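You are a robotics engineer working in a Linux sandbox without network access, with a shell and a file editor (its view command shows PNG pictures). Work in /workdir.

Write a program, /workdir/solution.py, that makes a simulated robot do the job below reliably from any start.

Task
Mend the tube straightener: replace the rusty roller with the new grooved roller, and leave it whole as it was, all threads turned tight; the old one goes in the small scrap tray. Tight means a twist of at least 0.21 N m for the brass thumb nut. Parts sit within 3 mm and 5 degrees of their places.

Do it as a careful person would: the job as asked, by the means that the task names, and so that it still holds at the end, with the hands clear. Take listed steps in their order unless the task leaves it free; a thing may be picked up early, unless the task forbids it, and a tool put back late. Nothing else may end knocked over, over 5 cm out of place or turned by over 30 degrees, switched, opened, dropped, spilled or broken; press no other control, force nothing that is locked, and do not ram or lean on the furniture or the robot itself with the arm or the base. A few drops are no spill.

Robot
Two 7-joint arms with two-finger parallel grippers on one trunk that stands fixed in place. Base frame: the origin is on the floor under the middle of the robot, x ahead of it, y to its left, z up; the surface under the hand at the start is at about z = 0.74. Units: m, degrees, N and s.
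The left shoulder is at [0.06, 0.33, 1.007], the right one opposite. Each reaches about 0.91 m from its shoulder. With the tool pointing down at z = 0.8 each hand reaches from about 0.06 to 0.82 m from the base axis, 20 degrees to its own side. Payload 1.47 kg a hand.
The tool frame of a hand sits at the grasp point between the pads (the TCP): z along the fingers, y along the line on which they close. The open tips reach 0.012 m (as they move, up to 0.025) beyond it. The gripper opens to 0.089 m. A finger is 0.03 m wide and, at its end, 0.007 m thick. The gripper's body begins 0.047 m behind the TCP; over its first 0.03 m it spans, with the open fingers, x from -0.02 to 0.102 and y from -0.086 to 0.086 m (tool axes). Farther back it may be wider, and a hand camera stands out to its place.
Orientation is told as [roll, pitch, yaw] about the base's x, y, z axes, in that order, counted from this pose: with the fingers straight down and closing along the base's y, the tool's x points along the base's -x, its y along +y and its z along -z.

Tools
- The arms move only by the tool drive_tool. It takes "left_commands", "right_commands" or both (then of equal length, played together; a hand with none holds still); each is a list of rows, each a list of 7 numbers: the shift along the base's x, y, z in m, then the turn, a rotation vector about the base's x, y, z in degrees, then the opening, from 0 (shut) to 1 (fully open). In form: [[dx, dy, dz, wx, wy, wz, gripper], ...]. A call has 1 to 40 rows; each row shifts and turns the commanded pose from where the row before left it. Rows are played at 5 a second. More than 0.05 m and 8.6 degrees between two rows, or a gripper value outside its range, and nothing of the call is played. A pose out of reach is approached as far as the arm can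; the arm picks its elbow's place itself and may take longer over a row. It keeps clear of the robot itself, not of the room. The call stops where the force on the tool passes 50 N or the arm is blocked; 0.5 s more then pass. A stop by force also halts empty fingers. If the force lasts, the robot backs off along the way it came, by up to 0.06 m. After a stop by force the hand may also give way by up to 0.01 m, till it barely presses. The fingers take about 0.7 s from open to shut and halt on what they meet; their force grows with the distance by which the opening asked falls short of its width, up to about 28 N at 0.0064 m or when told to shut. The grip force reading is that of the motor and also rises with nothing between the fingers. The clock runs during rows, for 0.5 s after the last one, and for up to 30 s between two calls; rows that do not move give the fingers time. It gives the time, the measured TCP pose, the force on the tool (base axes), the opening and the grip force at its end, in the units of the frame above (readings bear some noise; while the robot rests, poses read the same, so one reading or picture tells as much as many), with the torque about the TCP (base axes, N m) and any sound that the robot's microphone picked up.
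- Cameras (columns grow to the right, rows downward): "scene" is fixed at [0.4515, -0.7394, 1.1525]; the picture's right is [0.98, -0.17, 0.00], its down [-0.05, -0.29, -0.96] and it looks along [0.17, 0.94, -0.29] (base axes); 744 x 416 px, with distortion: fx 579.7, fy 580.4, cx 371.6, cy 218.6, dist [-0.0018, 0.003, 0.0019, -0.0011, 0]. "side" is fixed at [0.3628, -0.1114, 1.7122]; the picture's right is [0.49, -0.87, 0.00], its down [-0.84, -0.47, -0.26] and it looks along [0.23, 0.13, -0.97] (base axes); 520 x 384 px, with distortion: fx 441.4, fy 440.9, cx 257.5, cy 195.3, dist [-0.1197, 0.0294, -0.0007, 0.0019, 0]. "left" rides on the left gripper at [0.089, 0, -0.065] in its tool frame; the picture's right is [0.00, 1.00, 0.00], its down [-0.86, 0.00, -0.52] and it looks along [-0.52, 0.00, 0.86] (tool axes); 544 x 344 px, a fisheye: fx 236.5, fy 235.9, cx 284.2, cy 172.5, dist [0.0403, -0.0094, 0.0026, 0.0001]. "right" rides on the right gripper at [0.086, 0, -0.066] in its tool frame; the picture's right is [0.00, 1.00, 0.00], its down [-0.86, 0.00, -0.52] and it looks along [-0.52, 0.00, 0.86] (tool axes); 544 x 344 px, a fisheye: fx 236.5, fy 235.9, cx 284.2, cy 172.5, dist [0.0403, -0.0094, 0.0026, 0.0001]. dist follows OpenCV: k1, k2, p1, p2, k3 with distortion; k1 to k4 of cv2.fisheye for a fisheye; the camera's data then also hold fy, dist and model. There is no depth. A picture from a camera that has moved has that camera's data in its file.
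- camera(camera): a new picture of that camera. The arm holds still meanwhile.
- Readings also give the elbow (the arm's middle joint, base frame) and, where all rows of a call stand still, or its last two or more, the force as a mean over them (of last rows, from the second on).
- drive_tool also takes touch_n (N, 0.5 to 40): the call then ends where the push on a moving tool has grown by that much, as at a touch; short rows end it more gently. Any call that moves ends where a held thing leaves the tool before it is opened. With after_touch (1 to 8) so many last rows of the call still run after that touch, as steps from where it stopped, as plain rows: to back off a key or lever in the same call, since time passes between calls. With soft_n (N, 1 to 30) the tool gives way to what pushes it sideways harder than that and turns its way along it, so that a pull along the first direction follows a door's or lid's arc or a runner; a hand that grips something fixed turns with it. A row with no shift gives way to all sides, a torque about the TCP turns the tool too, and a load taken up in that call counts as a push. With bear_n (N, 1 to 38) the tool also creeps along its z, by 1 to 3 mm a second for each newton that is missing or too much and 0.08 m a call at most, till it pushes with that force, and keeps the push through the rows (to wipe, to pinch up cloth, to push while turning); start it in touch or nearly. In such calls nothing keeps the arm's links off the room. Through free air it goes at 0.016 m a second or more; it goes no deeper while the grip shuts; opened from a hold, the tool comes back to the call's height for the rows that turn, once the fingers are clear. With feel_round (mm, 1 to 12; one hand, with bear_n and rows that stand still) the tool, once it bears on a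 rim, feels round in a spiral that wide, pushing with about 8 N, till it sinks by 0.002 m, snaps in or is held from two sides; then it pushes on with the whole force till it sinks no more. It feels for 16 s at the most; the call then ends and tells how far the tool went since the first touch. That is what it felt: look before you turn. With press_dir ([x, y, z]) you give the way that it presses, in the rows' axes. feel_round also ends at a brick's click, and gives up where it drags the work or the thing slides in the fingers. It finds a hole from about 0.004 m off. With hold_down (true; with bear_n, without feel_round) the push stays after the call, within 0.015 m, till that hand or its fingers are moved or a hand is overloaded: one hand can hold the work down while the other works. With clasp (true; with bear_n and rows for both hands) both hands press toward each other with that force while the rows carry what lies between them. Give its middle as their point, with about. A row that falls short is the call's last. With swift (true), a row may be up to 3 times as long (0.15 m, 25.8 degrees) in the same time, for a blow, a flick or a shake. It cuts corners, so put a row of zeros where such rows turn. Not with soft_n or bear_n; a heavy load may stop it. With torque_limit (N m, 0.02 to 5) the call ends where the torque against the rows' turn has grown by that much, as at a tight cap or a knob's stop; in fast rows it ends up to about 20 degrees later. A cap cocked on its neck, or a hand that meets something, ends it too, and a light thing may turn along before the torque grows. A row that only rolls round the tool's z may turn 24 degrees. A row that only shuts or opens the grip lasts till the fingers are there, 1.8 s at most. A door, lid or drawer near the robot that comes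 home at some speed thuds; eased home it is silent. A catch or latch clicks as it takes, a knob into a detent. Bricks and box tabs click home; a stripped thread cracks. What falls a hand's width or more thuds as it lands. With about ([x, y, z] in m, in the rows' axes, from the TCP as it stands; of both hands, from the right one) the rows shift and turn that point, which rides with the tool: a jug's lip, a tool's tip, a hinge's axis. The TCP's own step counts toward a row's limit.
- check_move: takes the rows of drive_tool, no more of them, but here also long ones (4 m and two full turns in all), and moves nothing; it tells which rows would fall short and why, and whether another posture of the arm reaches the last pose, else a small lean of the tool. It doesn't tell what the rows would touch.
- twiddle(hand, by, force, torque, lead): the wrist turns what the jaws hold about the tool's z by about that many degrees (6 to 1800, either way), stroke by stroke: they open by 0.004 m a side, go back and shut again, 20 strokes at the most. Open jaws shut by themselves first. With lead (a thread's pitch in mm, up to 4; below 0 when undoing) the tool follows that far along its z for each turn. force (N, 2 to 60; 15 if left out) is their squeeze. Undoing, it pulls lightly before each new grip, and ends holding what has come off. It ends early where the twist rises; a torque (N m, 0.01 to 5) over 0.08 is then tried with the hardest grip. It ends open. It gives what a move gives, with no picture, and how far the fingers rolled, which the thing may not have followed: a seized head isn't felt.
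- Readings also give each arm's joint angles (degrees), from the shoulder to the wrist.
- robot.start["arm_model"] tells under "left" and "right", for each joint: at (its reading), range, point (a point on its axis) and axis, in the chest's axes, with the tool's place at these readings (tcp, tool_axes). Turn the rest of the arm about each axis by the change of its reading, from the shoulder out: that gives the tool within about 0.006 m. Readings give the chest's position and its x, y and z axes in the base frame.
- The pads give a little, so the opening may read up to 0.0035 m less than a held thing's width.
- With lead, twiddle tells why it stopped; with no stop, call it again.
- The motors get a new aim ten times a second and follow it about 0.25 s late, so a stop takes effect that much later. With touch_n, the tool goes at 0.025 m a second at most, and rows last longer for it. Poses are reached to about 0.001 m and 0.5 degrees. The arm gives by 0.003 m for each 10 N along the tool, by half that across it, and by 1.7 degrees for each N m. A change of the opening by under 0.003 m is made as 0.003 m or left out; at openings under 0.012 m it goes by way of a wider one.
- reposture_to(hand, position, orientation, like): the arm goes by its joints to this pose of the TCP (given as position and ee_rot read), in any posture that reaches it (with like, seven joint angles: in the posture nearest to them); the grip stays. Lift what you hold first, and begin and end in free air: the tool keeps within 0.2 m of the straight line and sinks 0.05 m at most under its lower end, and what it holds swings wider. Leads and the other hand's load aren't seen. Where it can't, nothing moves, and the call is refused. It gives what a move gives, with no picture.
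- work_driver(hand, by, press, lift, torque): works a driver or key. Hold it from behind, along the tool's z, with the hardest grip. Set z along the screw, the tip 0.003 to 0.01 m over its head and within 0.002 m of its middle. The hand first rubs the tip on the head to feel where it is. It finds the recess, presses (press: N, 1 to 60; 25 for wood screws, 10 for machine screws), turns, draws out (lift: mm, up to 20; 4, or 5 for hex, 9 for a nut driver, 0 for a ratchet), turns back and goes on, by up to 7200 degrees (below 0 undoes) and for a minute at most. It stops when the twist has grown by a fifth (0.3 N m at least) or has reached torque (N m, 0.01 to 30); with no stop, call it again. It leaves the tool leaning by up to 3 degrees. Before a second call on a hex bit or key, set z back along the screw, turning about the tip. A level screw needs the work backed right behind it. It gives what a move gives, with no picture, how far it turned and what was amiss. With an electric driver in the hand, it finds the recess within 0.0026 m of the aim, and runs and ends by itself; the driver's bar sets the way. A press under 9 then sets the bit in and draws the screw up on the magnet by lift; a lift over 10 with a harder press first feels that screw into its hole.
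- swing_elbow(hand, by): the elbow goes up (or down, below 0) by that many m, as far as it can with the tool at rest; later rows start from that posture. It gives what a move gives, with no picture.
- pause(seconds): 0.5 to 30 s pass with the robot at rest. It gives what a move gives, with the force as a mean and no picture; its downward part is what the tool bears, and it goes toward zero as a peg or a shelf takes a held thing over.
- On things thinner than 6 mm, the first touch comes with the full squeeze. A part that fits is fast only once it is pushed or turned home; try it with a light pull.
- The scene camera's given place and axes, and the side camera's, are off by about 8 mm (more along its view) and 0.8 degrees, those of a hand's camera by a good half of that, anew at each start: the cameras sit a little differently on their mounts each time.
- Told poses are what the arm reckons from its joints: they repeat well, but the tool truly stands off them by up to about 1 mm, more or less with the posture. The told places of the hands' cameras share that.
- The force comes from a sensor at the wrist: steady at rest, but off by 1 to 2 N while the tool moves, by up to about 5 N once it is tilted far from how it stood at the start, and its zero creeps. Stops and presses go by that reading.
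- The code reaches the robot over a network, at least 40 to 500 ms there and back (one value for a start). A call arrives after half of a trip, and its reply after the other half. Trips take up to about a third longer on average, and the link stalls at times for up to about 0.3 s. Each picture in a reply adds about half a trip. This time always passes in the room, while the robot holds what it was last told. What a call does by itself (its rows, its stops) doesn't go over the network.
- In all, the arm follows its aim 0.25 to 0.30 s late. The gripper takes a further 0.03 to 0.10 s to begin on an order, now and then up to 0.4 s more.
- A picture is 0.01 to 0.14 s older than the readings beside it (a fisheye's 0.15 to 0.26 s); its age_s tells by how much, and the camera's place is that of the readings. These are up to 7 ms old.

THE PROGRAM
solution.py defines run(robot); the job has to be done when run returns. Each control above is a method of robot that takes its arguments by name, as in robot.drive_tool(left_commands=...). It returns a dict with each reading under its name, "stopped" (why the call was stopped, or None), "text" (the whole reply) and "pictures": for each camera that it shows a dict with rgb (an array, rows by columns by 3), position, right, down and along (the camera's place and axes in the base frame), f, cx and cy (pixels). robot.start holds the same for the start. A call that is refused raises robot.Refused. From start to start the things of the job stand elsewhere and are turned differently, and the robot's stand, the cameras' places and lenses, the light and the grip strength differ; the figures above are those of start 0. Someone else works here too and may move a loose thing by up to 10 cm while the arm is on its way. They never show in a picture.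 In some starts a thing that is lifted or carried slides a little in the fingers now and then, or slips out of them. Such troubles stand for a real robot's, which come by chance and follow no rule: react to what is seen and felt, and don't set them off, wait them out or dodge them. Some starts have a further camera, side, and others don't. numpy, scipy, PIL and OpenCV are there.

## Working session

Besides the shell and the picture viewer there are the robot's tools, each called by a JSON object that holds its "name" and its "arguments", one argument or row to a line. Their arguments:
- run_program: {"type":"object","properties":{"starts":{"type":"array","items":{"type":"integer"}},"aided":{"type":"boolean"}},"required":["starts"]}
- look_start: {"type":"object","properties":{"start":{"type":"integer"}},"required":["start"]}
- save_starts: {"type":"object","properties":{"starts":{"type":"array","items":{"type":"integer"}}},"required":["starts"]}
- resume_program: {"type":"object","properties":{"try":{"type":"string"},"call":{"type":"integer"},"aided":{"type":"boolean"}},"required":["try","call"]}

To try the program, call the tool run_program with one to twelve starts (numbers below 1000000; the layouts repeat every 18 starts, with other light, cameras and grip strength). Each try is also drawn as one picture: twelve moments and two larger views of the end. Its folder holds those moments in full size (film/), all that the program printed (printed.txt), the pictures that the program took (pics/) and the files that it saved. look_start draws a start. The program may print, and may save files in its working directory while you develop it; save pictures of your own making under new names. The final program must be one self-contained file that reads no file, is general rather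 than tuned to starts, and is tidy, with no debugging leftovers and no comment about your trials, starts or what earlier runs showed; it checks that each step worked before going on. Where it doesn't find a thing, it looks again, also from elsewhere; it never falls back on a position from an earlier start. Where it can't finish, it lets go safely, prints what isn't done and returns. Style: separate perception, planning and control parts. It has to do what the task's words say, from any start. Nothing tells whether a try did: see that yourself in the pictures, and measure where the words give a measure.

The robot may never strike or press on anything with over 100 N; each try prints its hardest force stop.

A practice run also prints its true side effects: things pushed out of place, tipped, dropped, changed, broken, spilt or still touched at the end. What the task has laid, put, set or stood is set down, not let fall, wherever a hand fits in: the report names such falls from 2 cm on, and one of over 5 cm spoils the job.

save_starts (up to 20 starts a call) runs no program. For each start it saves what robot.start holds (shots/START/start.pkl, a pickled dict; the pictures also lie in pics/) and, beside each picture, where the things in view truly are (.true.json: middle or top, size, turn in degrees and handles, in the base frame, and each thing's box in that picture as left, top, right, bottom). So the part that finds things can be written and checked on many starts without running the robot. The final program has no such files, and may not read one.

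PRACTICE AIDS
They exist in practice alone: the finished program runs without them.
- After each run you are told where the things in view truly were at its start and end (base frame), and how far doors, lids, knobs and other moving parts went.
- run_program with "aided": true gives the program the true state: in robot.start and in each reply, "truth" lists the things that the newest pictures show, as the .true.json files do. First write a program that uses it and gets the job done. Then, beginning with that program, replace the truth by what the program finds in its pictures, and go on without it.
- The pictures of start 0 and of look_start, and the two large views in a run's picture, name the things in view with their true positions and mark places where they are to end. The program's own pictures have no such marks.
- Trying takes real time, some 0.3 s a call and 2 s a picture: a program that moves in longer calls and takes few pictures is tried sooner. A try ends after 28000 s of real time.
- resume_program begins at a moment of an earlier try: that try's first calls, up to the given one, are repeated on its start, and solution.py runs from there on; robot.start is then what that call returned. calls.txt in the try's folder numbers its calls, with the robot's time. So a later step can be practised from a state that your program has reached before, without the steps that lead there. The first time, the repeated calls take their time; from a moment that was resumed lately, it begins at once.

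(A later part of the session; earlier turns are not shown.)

```bash
cd /workdir; ls; ls runs | tail -20; wc -l src2/*.py; cat build.sh
```

```text
build.sh
dev
pics
runs
shots
solution.py
src
src2
start0
tools_truth.py
view
011_start31
011_start6
013_start16
014_start40
014_start42
014_start47
014_start52
015_start52
016_start42
016_start47
016_start49
016_start50
016_start52
016_start54
016_start55
016_start56
016_start61
016_start62
016_start64
016_start66
  134 src2/a_head.py
   94 src2/b_models.py
  184 src2/c_perception.py
  116 src2/d_scene.py
  150 src2/e_planning.py
  157 src2/f_control.py
  361 src2/g_job.py
 1196 total
#!/bin/bash
# build.sh [dev] [extra files]
cd /workdir; cat src2/*.py > solution.py
if [ "$1" = dev ]; then shift; cat dev/hooks.py "$@" >> solution.py; fi
python -c "import ast;ast.parse(open('solution.py').read())" && wc -l solution.py
```

```bash
cd /workdir; cat src2/a_head.py src2/b_models.py src2/c_perception.py
```

```text
"""Mend the tube straightener: swap its rusty roller for the new one and do all nuts up tight.

Models describe the parts, perception finds them in the hand cameras' pictures, planning picks
hands, grips and places, control moves the hands, and the job strings the steps together.
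Lengths are in metres and angles in degrees, in the robot's base frame.
"""
import math
from dataclasses import dataclass

import cv2
import numpy as np
from scipy.spatial.transform import Rotation


class Trouble(Exception):
    """A step did not work."""


class Slipped(Trouble):
    """The held part left the fingers."""


# ======================================================================================
# Geometry
# ======================================================================================

UP = np.array([0.0, 0.0, 1.0])
TOOL_DOWN = np.diag([-1.0, 1.0, -1.0])


def attitude(yaw, tilt=0.0):
    """A lean about y, then a turn about the vertical. A positive tilt raises a hand's camera."""
    return Rotation.from_euler("yz", [tilt, yaw], degrees=True)


def wrap(angle, period=360.0):
    return (angle + period / 2) % period - period / 2


def apart(a, b):
    """Level distance between two points."""
    return math.hypot(a[0] - b[0], a[1] - b[1])


@dataclass
class Pose:
    origin: np.ndarray
    axes: np.ndarray

    @staticmethod
    def level(x, y, z, yaw=0.0):
        return Pose(np.array([x, y, z], float), attitude(yaw).as_matrix())

    @property
    def yaw(self):
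        return math.degrees(math.atan2(-self.axes[0, 1], self.axes[1, 1]))

    @property
    def lean(self):
        return math.degrees(math.acos(min(1.0, abs(self.axes[2, 2]))))

    def place(self, points):
        return np.asarray(points, float) @ self.axes.T + self.origin

    def local(self, points):
        return (np.asarray(points, float) - self.origin) @ self.axes

    def at(self, x, y, z):
        return Pose(self.place([x, y, z]), self.axes)

    def carry(self, pose):
        """The base-frame pose of `pose`, which is given in this frame."""
        return Pose(self.place(pose.origin), self.axes @ pose.axes)

    def relative(self, pose):
        return Pose(self.local(pose.origin), self.axes.T @ pose.axes)

    def nudged(self, change):
        """This pose after a shift and a small turn (rotation vector, rad), both in its own axes."""
        return Pose(self.place(change[:3]), self.axes @ Rotation.from_rotvec(change[3:]).as_matrix())


@dataclass
class Solid:
    """A box (three half sizes) or a cylinder (radius and half height) about the middle of `pose`."""
    pose: Pose
    half: tuple

    def distance(self, points):
        p = np.abs(self.pose.local(points))
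        if len(self.half) == 2:
            p = np.stack([np.hypot(p[..., 0], p[..., 1]), p[..., 2]], -1)
        p = p - self.half
        return np.linalg.norm(np.maximum(p, 0), axis=-1) + np.minimum(p.max(-1), 0)

    def outline(self, spacing=0.008):
        """Points on its upright sides."""
        rim = circle(self.half[0], 0, 24) if len(self.half) == 2 else rectangle(self.half, 0, spacing, 0)
        return self.pose.place(np.vstack([rim[:, :3] + z * UP for z in spread(self.half[-1], spacing)]))


def distance_to(solids, points):
    nearest = np.full(np.shape(points)[:-1], np.inf)
    for solid in solids:
        nearest = np.minimum(nearest, solid.distance(points))
    return nearest


def spread(half, spacing):
    return np.linspace(-half, half, int(2 * half / spacing) + 2)


def circle(radius, z, count, middle=(0.0, 0.0)):
    """Points of a level circle, as rows of position and direction."""
    a = (np.arange(count) + 0.5) * 2 * np.pi / count
    c, s, o = np.cos(a), np.sin(a), np.zeros(count)
    return np.stack([middle[0] + radius * c, middle[1] + radius * s, o + z, -s, c, o], -1)


def rings(radii, z, middle=(0.0, 0.0)):
    return np.vstack([circle(radius, z, 8 + int(1500 * radius), middle) for radius in radii])


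def rectangle(half, z, spacing, corner=0.002, middle=(0.0, 0.0)):
    """Points of a level rectangle without its corners, as rows of position and direction."""
    rows = []
    for side in (-1, 1):
        rows += [[side * half[0], y, z, 0, side, 0] for y in spread(half[1] - corner, spacing)]
        rows += [[x, side * half[1], z, -side, 0, 0] for x in spread(half[0] - corner, spacing)]
    return np.array(rows, float) + [*middle, 0, 0, 0, 0]


def place_edges(pose, edges):
    return np.hstack([pose.place(edges[:, :3]), edges[:, 3:] @ pose.axes.T])


# ======================================================================================
# Models
# ======================================================================================

BENCH = 0.74
WORK_AREA = (0.62, 0.0, 0.30, 0.56)      # middle and half sizes of the bench within reach
FULL_GAP = 0.089

# The straightener's frame: origin on the bench under the middle pin of the long row,
# x toward the short row, y along the rows.
LONG_ROW = [(0.0, -0.072), (0.0, 0.0), (0.0, 0.072)]
SHORT_ROW = [(0.049, -0.036), (0.049, 0.036)]
STUDS = [LONG_ROW[0], LONG_ROW[2], *SHORT_ROW]
BASE_MIDDLE = (0.0245, 0.0)
ROLLER_SEAT, BAR_SEAT, NUT_SEAT, STUD_TOP = 0.031, 0.056, 0.066, 0.079
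NUT_PITCH = 0.00125
NUT_TWIST = 0.30                         # N m, with a margin over what counts as tight


@dataclass(eq=False)
class Kind:
    """A sort of part, in its own frame: origin in the middle of its foot, z up."""
    name: str
    half: tuple          # radius, or half width and half length
    height: float
    edges: np.ndarray    # edges of its top
    pattern: list        # (colours, points) that tell it from its surroundings
    tips: float = 0.0    # how far over its foot the finger tips take it
    period: float = 0.0  # turn after which it looks the same; 0 if it is round

    @property
    def width(self):
        return 2 * self.half[0]

    def solid(self, pose):
        return Solid(pose.at(0, 0, self.height / 2), (*self.half, self.height / 2))


def roller_kind(name, colour):
    edges = np.vstack([circle(0.0228, 0.0233, 56), circle(0.0066, 0.024, 24)])
    pattern = [((colour,), rings([0.014, 0.017, 0.02], 0.024)), (("brass",), rings([0.0085], 0.024)),
               (("dark", "black"), rings([0.001, 0.003], 0.024)), (("wood", "red"), rings([0.04], 0.01))]
    return Kind(name, (0.023,), 0.024, edges, pattern, tips=0.003)


def bar_kind(name, length):
    pattern = [(("black", "dark"), rectangle((0.008, length / 2 - 0.004), 0.01, 0.004)),
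               (("wood", "red"), rectangle((0.02, length / 2 + 0.008), 0.005, 0.004))]
    edges = rectangle((0.0119, length / 2 - 0.0001), 0.01, 0.003)
    return Kind(name, (0.012, length / 2), 0.01, edges, pattern, tips=0.0018, period=180.0)


def base_pattern():
    plate = np.vstack([rectangle((w, w + 0.05), 0.03, 0.006, middle=BASE_MIDDLE) for w in (0.04, 0.05)])
    bare = [min(apart(point, pin) for pin in LONG_ROW + SHORT_ROW) > 0.03 for point in plate]
    bars = [rectangle((0.005, 0.055), 0.066, 0.005), rectangle((0.005, 0.019), 0.066, 0.005, middle=(0.049, 0))]
    return [(("orange",), plate[bare]), (("black", "dark"), np.vstack(bars)),
            (("brass",), np.vstack([rings([0.009], 0.081, stud) for stud in STUDS])),
            (("wood",), rectangle((0.08, 0.15), 0.015, 0.008, middle=BASE_MIDDLE))]


NEW_ROLLER = roller_kind("new roller", "steel")
RUSTY_ROLLER = roller_kind("rusty roller", "rust")
LONG_BAR = bar_kind("long tie bar", 0.176)
SHORT_BAR = bar_kind("short tie bar", 0.104)
NUT = Kind("thumb nut", (0.015,), 0.015, np.vstack([circle(0.01485, 0.0142, 48), circle(0.0046, 0.015, 20)]),
           [(("brass",), rings([0.0075, 0.01, 0.0125], 0.015)), (("dark", "black"), rings([0.001, 0.002], 0.015)),
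            (("wood", "red"), rings([0.024], 0.008))], tips=0.003)
TRAY = Kind("scrap tray", (0.06, 0.075), 0.036, rectangle((0.06, 0.075), 0.036, 0.005, 0.012),
            [(("red",), np.vstack([rectangle((0.054, 0.069), z, 0.006) for z in (0.005, 0.035)])),
             (("wood",), rectangle((0.08, 0.095), 0.018, 0.006))], period=180.0)
TRAY_FLOOR = 0.004
BASE = Kind("straightener", (0.0577, 0.1087), 0.03, rectangle((0.0577, 0.1087), 0.0277, 0.006, 0.01, BASE_MIDDLE),
            base_pattern(), period=360.0)


def tip_reach(gap):
    """How far the finger tips stand out beyond the tool point at this opening."""
    return float(np.interp(gap, [0.024, 0.03, 0.046, 0.058, 0.075, 0.089],
                           [0.0254, 0.0248, 0.0235, 0.0215, 0.0175, 0.0124]))


def finger_solids(tool, gap):
    tip = tip_reach(gap)
    return [Solid(tool.at(0, side * (gap / 2 + thick), tip - back - long), (wide, thick, long))
            for side in (-1, 1)
            for wide, thick, back, long in ((0.016, 0.004, 0.0, 0.03), (0.016, 0.008, 0.018, 0.022),
                                            (0.018, 0.022, 0.044, 0.028))]


def palm_solid(tool):
    return Solid(tool.at(0.045, 0, -0.087), (0.065, 0.05, 0.04))


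# ======================================================================================
# Perception
# ======================================================================================

# Colours relative to the bench's wood: mean and spread of log(r/g), log(g/b) and log(g).
COLOURS = {
    "wood": ((-0.01, -0.01, -0.08), (0.075, 0.065, 0.33)),
    "orange": ((0.27, 0.19, -0.08), (0.11, 0.17, 0.25)),
    "red": ((0.75, 0.02, -0.6), (0.28, 0.14, 0.42)),
    "rust": ((0.22, 0.05, -0.85), (0.11, 0.1, 0.3)),
    "brass": ((-0.03, 0.26, 0.05), (0.07, 0.17, 0.27)),
    "steel": ((-0.17, -0.16, 0.15), (0.06, 0.07, 0.27)),
    "black": ((-0.21, -0.26, -0.85), (0.08, 0.08, 0.35)),
    "dark": ((0.0, 0.05, -1.45), (0.2, 0.28, 0.42)),
}


def bench_grid(area, cell):
    """Points of a level grid on the bench, with x down the rows; `area` is middle and half sizes."""
    x, y = (area[i] + cell * np.arange(-round(area[i + 2] / cell), round(area[i + 2] / cell) + 1) for i in (0, 1))
    return np.stack(np.broadcast_arrays(x[:, None], y[None], BENCH), -1)


def pick_pixels(image, pixels):
    return cv2.remap(image, np.ascontiguousarray(pixels, np.float32), None, cv2.INTER_LINEAR)


class View:
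    """One picture of a hand's fisheye camera. `mount` corrects its told pose (shift, turn in its own axes)."""

    def __init__(self, picture, mount, fingers):
        self.picture = picture
        self.rgb = np.asarray(picture["rgb"], np.uint8)
        self.lab = cv2.cvtColor(self.rgb.astype(np.float32) / 255, cv2.COLOR_RGB2Lab)
        self.told_axes = Rotation.from_matrix(
            np.array([picture["right"], picture["down"], picture["along"]], float)).as_matrix()
        self.set_mount(mount)
        self.open = self.unhidden(fingers)
        self.shares = self.classify()

    def set_mount(self, mount):
        self.origin = np.asarray(self.picture["position"], float) + self.told_axes.T @ mount[:3]
        self.axes = Rotation.from_rotvec(mount[3:]).as_matrix() @ self.told_axes

    def project(self, points, widest=1.1):
        """Pixels (column, row) of points in the base frame."""
        pic = self.picture
        x, y, z = np.moveaxis((np.asarray(points) - self.origin) @ self.axes.T, -1, 0)
        r = np.hypot(x, y) + 1e-12
        angle = np.arctan2(r, z)
        scale = angle * np.polyval([*pic["dist"][3::-1], 1.0], np.minimum(angle, 1.3) ** 2) / r
        pixels = np.stack([pic["f"] * x * scale + pic["cx"], pic["fy"] * y * scale + pic["cy"]], -1)
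        return np.where((angle < widest)[..., None], pixels, -1000.0)

    def unhidden(self, solids):
        """An image that is 1 where none of the solids shows."""
        mask = np.ones(self.rgb.shape[:2], np.float32)
        for solid in solids:
            pixels = self.project(solid.outline(), widest=math.pi)
            cv2.fillConvexPoly(mask, cv2.convexHull(np.round(pixels).astype(np.int32)), 0.0)
        return cv2.erode(mask, np.ones((3, 3), np.uint8), borderValue=0)

    def shows(self, pixels):
        return pick_pixels(self.open, np.reshape(pixels, (-1, *np.shape(pixels)[-2:]))).reshape(
            np.shape(pixels)[:-1]) > 0.99

    def classify(self):
        """For each colour, an image of how likely each pixel is of it."""
        grid = bench_grid((*WORK_AREA[:2], 0.6 * WORK_AREA[2], 0.8 * WORK_AREA[3]), 0.01)
        pixels = self.project(grid)
        seen = self.shows(pixels)
        if not seen.any():
            raise Trouble("the camera does not see the bench")
        distance = np.linalg.norm(grid - self.origin, axis=-1)
        seen &= distance <= np.median(distance[seen])
        logs = np.log(cv2.GaussianBlur(self.rgb.astype(np.float32), (0, 0), 0.7) + 8)
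        r, g, b = np.moveaxis(logs - np.median(pick_pixels(logs, pixels)[seen], 0), -1, 0)
        features = np.stack([r - g, g - b, g], -1)
        fits = {name: (1 + np.sum(((features - mean) / sigma) ** 2, -1) / 6) ** -4.5 / np.prod(sigma)
                for name, (mean, sigma) in COLOURS.items()}
        fits["wood"] *= 2.5
        total = sum(fits.values())
        return {name: (fit / total).astype(np.float32) for name, fit in fits.items()}

    def share(self, colours, points):
        """How likely each point of a two-dimensional array shows one of the colours, and which are seen."""
        pixels = self.project(points)
        return pick_pixels(sum(self.shares[name] for name in colours), pixels), self.shows(pixels)


def spot(view, kind, area, cell, yaws, floor=0.0, hidden=()):
    """The level poses at which a kind's colour pattern matches best, as (score, pose), best first."""
    size = int(max(np.hypot(*points[:, :2].T).max() for _, points in kind.pattern) / cell) + 2
    grid = bench_grid((*area[:2], area[2] + size * cell, area[3] + size * cell), cell) + floor * UP
    clear = view.unhidden(hidden)
    layers = []
    for colours, points in kind.pattern:
        for z in np.unique(points[:, 2]):
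            share, seen = view.share(colours, grid + z * UP)
            seen &= pick_pixels(clear, view.project(grid + z * UP)) > 0.99
            layers.append((colours, np.where(seen, share, 0.2).astype(np.float32), points[points[:, 2] == z, :3],
                           len(points)))
    scores = []
    for yaw in yaws:
        sums = {}
        for colours, share, points, count in layers:
            kernel = np.zeros((2 * size + 1, 2 * size + 1), np.float32)
            np.add.at(kernel, tuple(np.round(attitude(yaw).apply(points)[:, :2] / cell).astype(int).T + size), 1 / count)
            sums[colours] = sums.get(colours, 0) + cv2.filter2D(share, -1, kernel)[size:-size, size:-size]
        scores.append(np.exp(np.mean([np.log(np.maximum(s, 0) + 0.05) for s in sums.values()], 0)))
    best, turn = np.max(scores, 0), np.argmax(scores, 0)
    peaks = np.argwhere(best >= cv2.dilate(best, np.ones((size | 1, size | 1), np.uint8)))
    peaks = sorted(map(tuple, peaks), key=lambda peak: -best[peak])[:3]
    return [(float(best[i, j]), Pose.level(*grid[i + size, j + size], yaws[turn[i, j]])) for i, j in peaks]


def visible_edges(view, pose, edges, solids):
    """Those of a model's edges that the camera sees past the fingers and the given solids."""
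    points = pose.place(edges[:, :3])
    rays = view.origin - points
    along = points[:, None] + (rays / np.linalg.norm(rays, axis=1, keepdims=True))[:, None] * np.geomspace(
        0.003, 0.09, 24)[:, None]
    return edges[view.shows(view.project(points)) & (distance_to(solids, along).min(1) > 0)]


def find_edges(view, edges, reach):
    """For each model edge point, the nearest strong colour step across it: pixel, normal and strength."""
    pixels = view.project(edges[:, :3])
    along = view.project(edges[:, :3] + 1e-4 * edges[:, 3:]) - pixels
    along /= np.linalg.norm(along, axis=1, keepdims=True) + 1e-12
    normal = np.stack([along[:, 1], -along[:, 0]], -1)
    offsets = np.arange(-reach - 1, reach + 1.01, 0.25)
    across = pixels[:, None] + normal[:, None] * offsets[:, None]
    profile = sum(pick_pixels(view.lab, across + along[:, None] * shift) for shift in (-1, 0, 1)) / 3
    step = np.linalg.norm(profile[:, 4:] - profile[:, :-4], axis=-1)
    offsets = offsets[2:-2]
    middle = step[:, 1:-1]
    peaks = (middle >= step[:, :-2]) & (middle > step[:, 2:])
    merit = peaks * np.minimum(middle, 25) * np.exp(-0.5 * (offsets[1:-1] / reach) ** 2)
    best, rows = merit.argmax(1) + 1, np.arange(len(edges))
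    before, top, after = (step[rows, best + i] for i in (-1, 0, 1))
    fine = 0.125 * (after - before) / np.maximum(2 * top - before - after, 1e-6)
    found = pixels + normal * (offsets[best] + np.clip(fine, -0.25, 0.25))[:, None]
    return found, normal, np.clip((top - 2) / 6, 0, 1) * (merit.max(1) > 0) * view.shows(found)


def settle(sights, matches, change, freedom, spread_px):
    """Robust least squares of `change` on fixed edge matches; `freedom` is each entry's prior spread."""
    free = np.flatnonzero(freedom)
    strength = np.concatenate([m[2] for m in matches])

    def misfit(c):
        return np.concatenate([np.sum((view.project(edges[:, :3], math.pi) - found) * normal, 1)
                               for (view, edges), (found, normal, _) in zip(sights(c), matches)])

    for _ in range(4):
        residual = misfit(change)
        slopes = np.stack([(misfit(change + 1e-6 * np.eye(len(change))[i]) - residual) / 1e-6 for i in free], 1)
        weight = strength / (1 + (residual / spread_px) ** 2) ** 2
        prior = 1 / freedom[free] ** 2
        step = np.linalg.solve(slopes.T @ (slopes * weight[:, None]) + np.diag(prior),
                               -slopes.T @ (weight * residual) - prior * change[free])
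        change = change.copy()
        change[free] += step
    return change, float(np.mean(strength * (np.abs(misfit(change)) < 0.8)))


def fit_edges(sights, freedom, reaches, change):
    """Fit `change` so that `sights(change)`, a list of (view, edges), lies on the pictures' edges."""
    for reach in reaches:
        matches = [find_edges(view, edges, reach) for view, edges in sights(change)]
        change, agreement = settle(sights, matches, change, np.asarray(freedom, float), max(0.8, reach / 2))
    return change, agreement


def fit_pose(view, pose, edges, freedom, reaches=(4, 3, 2, 1.5), solids=()):
    """Refine a pose on a model's edges; gives it with the share of the visible edges that agree."""
    seen = visible_edges(view, pose, edges, solids)
    if len(seen) < 0.2 * len(edges):
        return pose, 0.0
    change, agreement = fit_edges(lambda c: [(view, place_edges(pose.nudged(c), seen))], freedom, reaches, np.zeros(6))
    return pose.nudged(change), agreement
```

```bash
cd /workdir; cat src2/d_scene.py src2/e_planning.py src2/f_control.py
```

```text
@dataclass(eq=False)
class Thing:
    """One part: on its `seat` (a point in the straightener's frame) if it has one, else loose at `pose`."""
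    kind: Kind
    seat: tuple = None
    pose: Pose = None
    disturbed: bool = False


class Scene:
    """What is believed about the straightener and the loose things, and how pictures update it."""

    def __init__(self):
        self.base = None
        self.rollers = [Thing(NEW_ROLLER, (*pin, ROLLER_SEAT)) for pin in LONG_ROW + SHORT_ROW]
        self.bars = [Thing(LONG_BAR, (LONG_ROW[0][0], 0.0, BAR_SEAT)), Thing(SHORT_BAR, (SHORT_ROW[0][0], 0.0, BAR_SEAT))]
        self.nuts = [Thing(NUT, (*stud, NUT_SEAT)) for stud in STUDS]
        self.spare, self.tray = Thing(NEW_ROLLER), Thing(TRAY)
        self.things = [*self.rollers, *self.bars, *self.nuts, self.spare, self.tray]

    def pose_of(self, thing):
        return self.base.at(*thing.seat) if thing.seat else thing.pose

    def part_solids(self, without=()):
        """The solids of all parts whose place is known; the tray counts with its four walls."""
        solids = [thing.kind.solid(self.pose_of(thing)) for thing in self.things
                  if self.pose_of(thing) and thing is not self.tray and thing not in without]
        solids += [Solid(self.base.at(*stud, STUD_TOP - 0.015), (0.004, 0.015)) for stud in STUDS]
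        if self.tray.pose and self.tray not in without:
            (x, y), z = TRAY.half, TRAY.height / 2
            for side in (-1, 1):
                solids += [Solid(self.tray.pose.at(side * (x - 0.002), 0, z), (0.002, y, z)),
                           Solid(self.tray.pose.at(0, side * (y - 0.002), z), (x, 0.002, z))]
        return solids

    def solids(self, without=()):
        plate = [BASE.solid(self.base.at(*BASE_MIDDLE, 0)), Solid(self.base.at(*BASE_MIDDLE, 0.008), (0.028, 0.137, 0.008))]
        return plate + self.part_solids(without)

    def base_edges(self):
        """Edges of the straightener and of those parts that still sit on it as they did."""
        return np.vstack([BASE.edges] + [thing.kind.edges + [*thing.seat, 0, 0, 0]
                                         for thing in self.things if thing.seat and not thing.disturbed])

    def spot_base(self, views):
        """Take the straightener's rough pose from the view that shows it best; tells whether one does."""
        score, pose = max((spot(view, BASE, WORK_AREA, 0.005, np.arange(0, 360, 6))[0] for view in views),
                          key=lambda match: match[0])
        if score > 0.45:
            self.base = pose
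        return score > 0.45

    def calibrate(self, views):
        """Fit a camera's mount and the straightener's pose together; gives the mount, or None."""
        edges, base, found = self.base_edges(), self.base, []
        for view in views:
            self.base = spot(view, BASE, (*base.origin[:2], 0.04, 0.04), 0.002, base.yaw + np.arange(-6, 7, 2))[0][1]
            seen = visible_edges(view, self.base, edges, self.part_solids())
            pose, agreement = fit_pose(view, self.base, edges, [0.005] * 3 + [0.015] * 3, (7, 5, 3, 2, 1.5),
                                       self.part_solids())
            if agreement > 0.55:
                found.append((view, seen, find_edges(view, place_edges(pose, seen), 1.5)))
        self.base = base
        if len(found) < 3:
            return None

        def sights(change):
            for view, _, _ in found:
                view.set_mount(change[:6])
            return [(view, place_edges(base.nudged(change[6:]), seen)) for view, seen, _ in found]

        freedom, change = np.array([0.006] * 3 + [0.012] * 3 + [0.02, 0.02, 0, 0, 0, 0.1]), np.zeros(12)
        for spread_px in (20, 2):
            change, _ = settle(sights, [matches for _, _, matches in found], change, freedom, spread_px)
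        change, agreement = fit_edges(sights, freedom, (2, 1.5), change)
        if agreement < 0.5:
            return None
        self.base = base.nudged(change[6:])
        return change[:6]

    def refit_base(self, view, held=()):
        """Refine the straightener's pose as this view shows it; tells whether that worked."""
        pose, agreement = fit_pose(view, self.base, self.base_edges(), [0.002, 0.002, 0.0005, 0, 0, 0.01],
                                   solids=self.part_solids() + list(held))
        if agreement > 0.45:
            self.base = Pose.level(*pose.origin[:2], BENCH, pose.yaw)
        return agreement > 0.45

    def find(self, thing, view, area, floor=0.0):
        """Where a loose thing stands within the area on a floor at this height, as (certainty, pose)."""
        kind = thing.kind
        others = self.solids(without=[thing])
        cell, yaws = (0.003, np.arange(0, kind.period, 4)) if kind.period else (0.0015, [0.0])
        best = (0.0, None)
        for score, pose in spot(view, kind, area, cell, yaws, floor, others):
            pose, agreement = fit_pose(view, pose, kind.edges, [0.004, 0.004, 0, 0, 0, 0.05 * bool(kind.period)],
                                       solids=others)
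            best = max(best, (score * agreement, pose), key=lambda match: match[0])
        return best

    def tint(self, view, kind, pose, solids):
        """How much of a part's visible top has its own colour; None if the top is hidden."""
        colours, points = kind.pattern[0]
        points = visible_edges(view, pose, points, solids)
        return float(view.share(colours, pose.place(points[None, :, :3]))[0].mean()) if len(points) > 4 else None

    def rusty_roller(self, views):
        """The roller on the straightener whose top is the most rust-coloured, or None."""
        def rust(roller):
            tints = [self.tint(view, RUSTY_ROLLER, self.pose_of(roller), self.part_solids([roller])) for view in views]
            return np.mean([tint for tint in tints if tint is not None] or [0.0])

        ranked = sorted(self.rollers, key=rust)
        return ranked[-1] if rust(ranked[-1]) > 2 * rust(ranked[-2]) else None


# ======================================================================================
# Planning
# ======================================================================================

TRAVEL = BENCH + 0.13        # tool height at which hands and what they hold clear the straightener
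TILTS = (0, 20, 30, 45)
WRIST_TURNS = np.arange(30, 286, 15)     # yaws that a wrist holds well, counted toward its own side


class Reach:
    """How far one arm reaches, from the robot's own model of it."""

    def __init__(self, start, side):
        model = start["arm_model"][side]
        shoulder, elbow, wrist = (np.array(model["point"][joint]) for joint in (1, 3, 5))
        offset = np.array(model["tool_axes"]) @ (model["tcp"] - wrist)
        self.shoulder = start["chest position"] + shoulder
        self.length = np.linalg.norm(elbow - shoulder) + np.linalg.norm(wrist - elbow) - 0.006
        self.wrist_back, self.wrist_aside = offset[2], math.hypot(*offset[:2])

    def spare(self, tool):
        """How much farther the arm could stretch with the tool at this pose."""
        x, y, z = tool.local(self.shoulder)
        return self.length - math.hypot(math.hypot(x, y) - self.wrist_aside, z + self.wrist_back)

    def limited(self, position, yaw, tilt):
        """The position, drawn level toward the shoulder until it is within reach."""
        position = np.array(position, float)
        inward = (self.shoulder - position) * [1, 1, 0] / apart(self.shoulder, position)
        for _ in range(4):
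            position += inward * max(0.0, -self.spare(tool_pose(position, yaw, tilt)))
        return position


def tool_pose(position, yaw, tilt=0.0):
    return Pose(np.array(position, float), attitude(yaw, tilt).as_matrix() @ TOOL_DOWN)


@dataclass
class Grip:
    """A hand's pose about a part, and the opening with which it comes and goes."""
    hand: object
    position: np.ndarray
    yaw: float
    tilt: float
    gap: float

    @property
    def tool(self):
        return tool_pose(self.position, self.yaw, self.tilt)

    @property
    def above(self):
        return np.array([*self.position[:2], TRAVEL])

    def in_reach(self):
        return all(self.hand.reach.spare(tool_pose(position, self.yaw, self.tilt)) > 0
                   for position in (self.position, self.above))


def grips_on(hand, kind, pose, tilts, gap):
    """All grips of one hand, within its reach, on a level part."""
    yaws = hand.sign * WRIST_TURNS + wrap(pose.yaw, 15)
    if kind.period:
        yaws = [yaw for yaw in wrap(pose.yaw, 180) + np.arange(-270, 271, 180)
                if WRIST_TURNS[0] <= hand.sign * yaw <= WRIST_TURNS[-1]]
    for tilt in tilts:
        lean = math.radians(tilt)
        height = kind.tips + tip_reach(kind.width) * math.cos(lean) + 0.015 * math.sin(lean)
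        for yaw in yaws:
            back = -0.012 * tool_pose(pose.origin, yaw, tilt).axes[:, 2] * [1, 1, 0]
            grip = Grip(hand, pose.origin + back + height * UP, float(yaw), tilt, gap)
            if grip.in_reach():
                yield grip


def unseen_ground(scene, pose):
    """A slope behind the work, which stands for whatever leans there, such as the instruction card."""
    foot = max(pose.origin[0] + 0.04, scene.base.place([*BASE_MIDDLE, 0])[0] + 0.09)
    return Solid(Pose(np.array([foot, pose.origin[1], BENCH]), attitude(0, 30).as_matrix()).at(0.2, 0, 0), (0.2, 1, 1))


def grip_cost(grip, obstacles):
    """Lower for a grip with room round it, an upright tool and little turning of the wrist."""
    hand = finger_solids(grip.tool, grip.gap) + [palm_solid(grip.tool)]
    room = distance_to(obstacles, np.vstack([solid.outline() for solid in hand])).min()
    cramped = 10 * max(0.0, 1 - room / 0.012) + 100 * (room < 0)
    return cramped + grip.tilt / 10 + abs(grip.hand.sign * grip.yaw - 90) / 300


def plan_pick(scene, hands, working, thing, serves):
    """The best grip on a thing; `serves(hand, tilt)` tells whether a grip would do for its goal too."""
    pose = scene.pose_of(thing)
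    obstacles = scene.solids(without=[thing]) + [unseen_ground(scene, pose)]
    options = []
    for hand in hands:
        for tilt in TILTS[:1] if thing.seat else TILTS:
            detour = (0 if serves(hand, tilt) else 20) + 0.5 * (hand is not working)
            for play in (0.012,) if thing.seat else (0.024, 0.012):
                for grip in grips_on(hand, thing.kind, pose, [tilt], thing.kind.width + play):
                    stretch = 3 * max(0.0, 1 - hand.reach.spare(grip.tool) / 0.06)
                    options.append((grip_cost(grip, obstacles) + detour + stretch + (0.024 - play) * 100, grip))
    cost, grip = min(options, key=lambda option: option[0], default=(math.inf, None))
    if cost >= 100:
        raise Trouble(f"no hand can get at the {thing.kind.name}")
    return grip


def plan_place(scene, hand, thing, poses, tilt):
    """The best of some (cost, pose) places for what a hand holds, as (grip, pose); None if none will do."""
    best = (100.0, None)
    for cost, pose in sorted(poses, key=lambda place: place[0]):
        if cost >= best[0]:
            break
        obstacles = scene.solids(without=[thing]) + [unseen_ground(scene, pose)]
        for grip in grips_on(hand, thing.kind, pose, [tilt], thing.kind.width + 0.012):
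            best = min(best, (cost + grip_cost(grip, obstacles), (grip, pose)), key=lambda option: option[0])
    return best[1]


def parking_places(scene, hands, thing, taken):
    """Clear places on the bench by the straightener, as (cost, pose); `taken` are places to shun."""
    obstacles = scene.solids(without=[thing])
    middle = scene.base.place([*BASE_MIDDLE, 0])
    places = []
    for x, y, z in bench_grid((middle[0] - 0.05, middle[1], 0.08, 0.34), 0.02).reshape(-1, 3):
        pose = Pose.level(x, y, z, scene.base.yaw)
        room = distance_to(obstacles, thing.kind.solid(pose).outline(0.016)).min()
        if room > 0.025 and all(apart(pose.origin, other) > 0.08 for other in taken):
            beyond = sum(hand.reach.spare(tool_pose((x, y, TRAVEL), 0)) < 0.02 for hand in hands)
            places.append((10 * apart(pose.origin, middle) + 4 * max(0.0, 1 - room / 0.055) + 3 * beyond, pose))
    return places


def tray_places(scene):
    """Places on the tray's floor, as (cost, pose), the middle first."""
    return [(200 * math.hypot(x, y), scene.tray.pose.at(x, y, TRAY_FLOOR))
            for x in (-0.015, 0, 0.015) for y in (-0.03, 0, 0.03)]


def nearest_hand(hands, point):
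    return min(hands, key=lambda hand: apart(hand.reach.shoulder, point))


def view_from(hand, target, yaw, height):
    """A tool position within reach from which the hand's camera looks at a point of the bench."""
    aside = attitude(yaw).apply([0.089 - 0.35 * (height + 0.065 - BENCH), 0, 0])
    return hand.reach.limited([target[0] + aside[0], target[1] + aside[1], height], yaw, 0)


# ======================================================================================
# Control
# ======================================================================================

class Hand:
    """One arm. Rows are steps from the commanded pose, which is never told, so `aim` keeps track of it."""

    def __init__(self, robot, side):
        self.robot, self.side, self.sign = robot, side, 1 if side == "left" else -1
        self.reach = Reach(robot.start, side)
        self.reply = robot.start
        self.mount = None
        self.opening = 1.0
        self.load, self.hold = None, None    # the held thing, and its pose in the tool frame
        self.resync()

    def reading(self, name):
        return self.reply[f"{self.side}_{name}"]

    @property
    def position(self):
        return np.array(self.reading("position"))

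    @property
    def rotation(self):
        return Rotation.from_euler("xyz", self.reading("ee_rot"), degrees=True)

    @property
    def tool(self):
        return Pose(self.position, self.rotation.as_matrix() @ TOOL_DOWN)

    @property
    def gap(self):
        return self.reading("finger_gap")

    def resync(self):
        """Take the measured pose for the commanded one."""
        self.aim, self.aim_rotation, self.doubt = self.position, self.rotation, 0.001 ** 2
        wrist = self.sign * (self.reading("joint angles")[6] + 145)
        self.yaw = wrist + wrap(self.tool.yaw - wrist)
        self.tilt = math.degrees(math.asin(self.tool.axes[2, 0]))

    def play(self, rows, **options):
        """Play rows of shift and turn; tells whether a touch ended them. Other stops are troubles."""
        for first in range(0, len(rows), 40):
            part = np.array(rows[first:first + 40], float)
            commands = {f"{self.side}_commands": [[*row, self.opening] for row in part.tolist()]}
            self.reply = self.robot.drive_tool(**commands, **options)
            stop = self.reply["stopped"] or ""
            if stop or "bear_n" in options or "out of reach" in self.reply["text"]:
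                self.resync()
                if "left the tool" in stop:
                    raise Slipped(f"the {self.side} hand lost what it held")
                if "as was asked" in stop or "bear_n" in options:
                    return True
                raise Trouble(f"the {self.side} hand was stopped: {stop or 'out of reach'}")
            for row in part:
                self.aim = self.aim + row[:3]
                self.aim_rotation = Rotation.from_rotvec(row[3:], degrees=True) * self.aim_rotation
        return False

    def rows_to(self, position, yaw, tilt, step=0.025):
        start, end = np.array([*self.aim, self.yaw, self.tilt]), np.array([*position, yaw, tilt])
        count = math.ceil(max(np.linalg.norm((end - start)[:3]) / step, (np.linalg.norm((end - start)[3:]) + 1) / 7.8))
        rows, last, last_rotation = [], self.aim, self.aim_rotation
        for waypoint in np.linspace(start, end, count + 1)[1:]:
            point, rotation = self.reach.limited(waypoint[:3], *waypoint[3:]), attitude(*waypoint[3:])
            rows.append([*(point - last), *(rotation * last_rotation.inv()).as_rotvec(degrees=True)])
            last, last_rotation = point, rotation
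        return rows

    def move(self, position, yaw=None, tilt=None, step=0.025, **options):
        """Go straight to a pose; tells whether a touch ended the move."""
        yaw, tilt = self.yaw if yaw is None else yaw, self.tilt if tilt is None else tilt
        distance = np.linalg.norm(position - self.aim)
        touched = self.play(self.rows_to(position, yaw, tilt, step), **options)
        if not touched:
            self.yaw, self.tilt = yaw, tilt
            if distance > 0.002 and not options:
                self.learn_aim()
        return touched

    def learn_aim(self):
        """After a move through free air, draw the believed aim toward the measured pose."""
        self.doubt += 0.00012 ** 2
        gain = self.doubt / (self.doubt + 0.00035 ** 2)
        self.aim, self.doubt = self.aim + gain * (self.position - self.aim), self.doubt * (1 - gain)
        error = (self.rotation * self.aim_rotation.inv()).as_rotvec()
        self.aim_rotation = Rotation.from_rotvec(0.3 * error) * self.aim_rotation

    def rise(self, height=TRAVEL):
        if self.aim[2] < height - 0.002:
            self.move([*self.aim[:2], height], step=0.01)

    def travel(self, position, yaw, tilt=0.0):
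        """Go to a pose at or over the travel height, rising first."""
        self.rise()
        rows = [[*map(float, row), self.opening] for row in self.rows_to(position, yaw, tilt)[:40]]
        if "every row is in reach" not in self.robot.check_move(**{f"{self.side}_commands": rows})["text"]:
            self.rise(TRAVEL + 0.08)
            self.unfold([*position[:2], TRAVEL + 0.08], yaw, tilt)
        self.move(position, yaw, tilt)

    def unfold(self, position, yaw, tilt=0.0):
        """Go to a pose high over the bench with the elbow up and ahead, where no joint is near its end."""
        position = self.reach.limited(position, yaw, tilt)
        ahead, aside, _ = position - self.reach.shoulder
        inward = -self.sign * math.degrees(math.atan2(aside, ahead))
        self.reply = self.robot.reposture_to(
            hand=self.side, position=position.tolist(),
            orientation=attitude(yaw, tilt).as_euler("xyz", degrees=True).tolist(),
            like=[inward - 15, 15, 15, 100, 0, 70, self.sign * yaw + inward - 180])
        self.resync()

    def lower(self, position, touch=5.0, step=0.005):
        """Go down to a position with care; tells whether the hand touched something on the way."""
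        return self.move(position, step=step, touch_n=touch)

    def grip(self, gap):
        self.opening = min(1.0, gap / FULL_GAP)
        self.play([np.zeros(6)])

    def roll(self, by):
        count = math.ceil(abs(by) / 22.5)
        self.play([[0, 0, 0, 0, 0, by / count]] * count)
        self.yaw += by

    def feel_in(self, push):
        """Bear down and feel round for the hole."""
        self.play([np.zeros(6)] * 10, bear_n=push, feel_round=3)

    def twiddle(self, by):
        """Turn a nut on, stroke by stroke; tells whether the twist rose to that of a tight nut."""
        self.reply = self.robot.twiddle(hand=self.side, by=by, force=15, lead=1000 * NUT_PITCH, torque=NUT_TWIST)
        self.resync()
        self.opening = self.gap / FULL_GAP
        return "rose to the torque" in (self.reply["stopped"] or "")

    def holds(self, kind):
        return abs(self.gap - kind.width) < 0.004

    def view_of(self, picture):
        return View(picture, np.zeros(6) if self.mount is None else self.mount, finger_solids(self.tool, self.gap))

    def look(self):
        self.reply = self.robot.pause(seconds=0.5)
        return self.view_of(self.robot.camera(camera=self.side)["pictures"][self.side])

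    def unpark(self):
        self.unfold(self.reach.shoulder + [0.48, -0.18 * self.sign, -0.02], 45 * self.sign)

    def park(self):
        self.rise(TRAVEL + 0.05)
        self.opening = 1.0
        self.move(self.reach.shoulder + [0.27, 0.07 * self.sign, 0.02], 30 * self.sign, 0.0)
```

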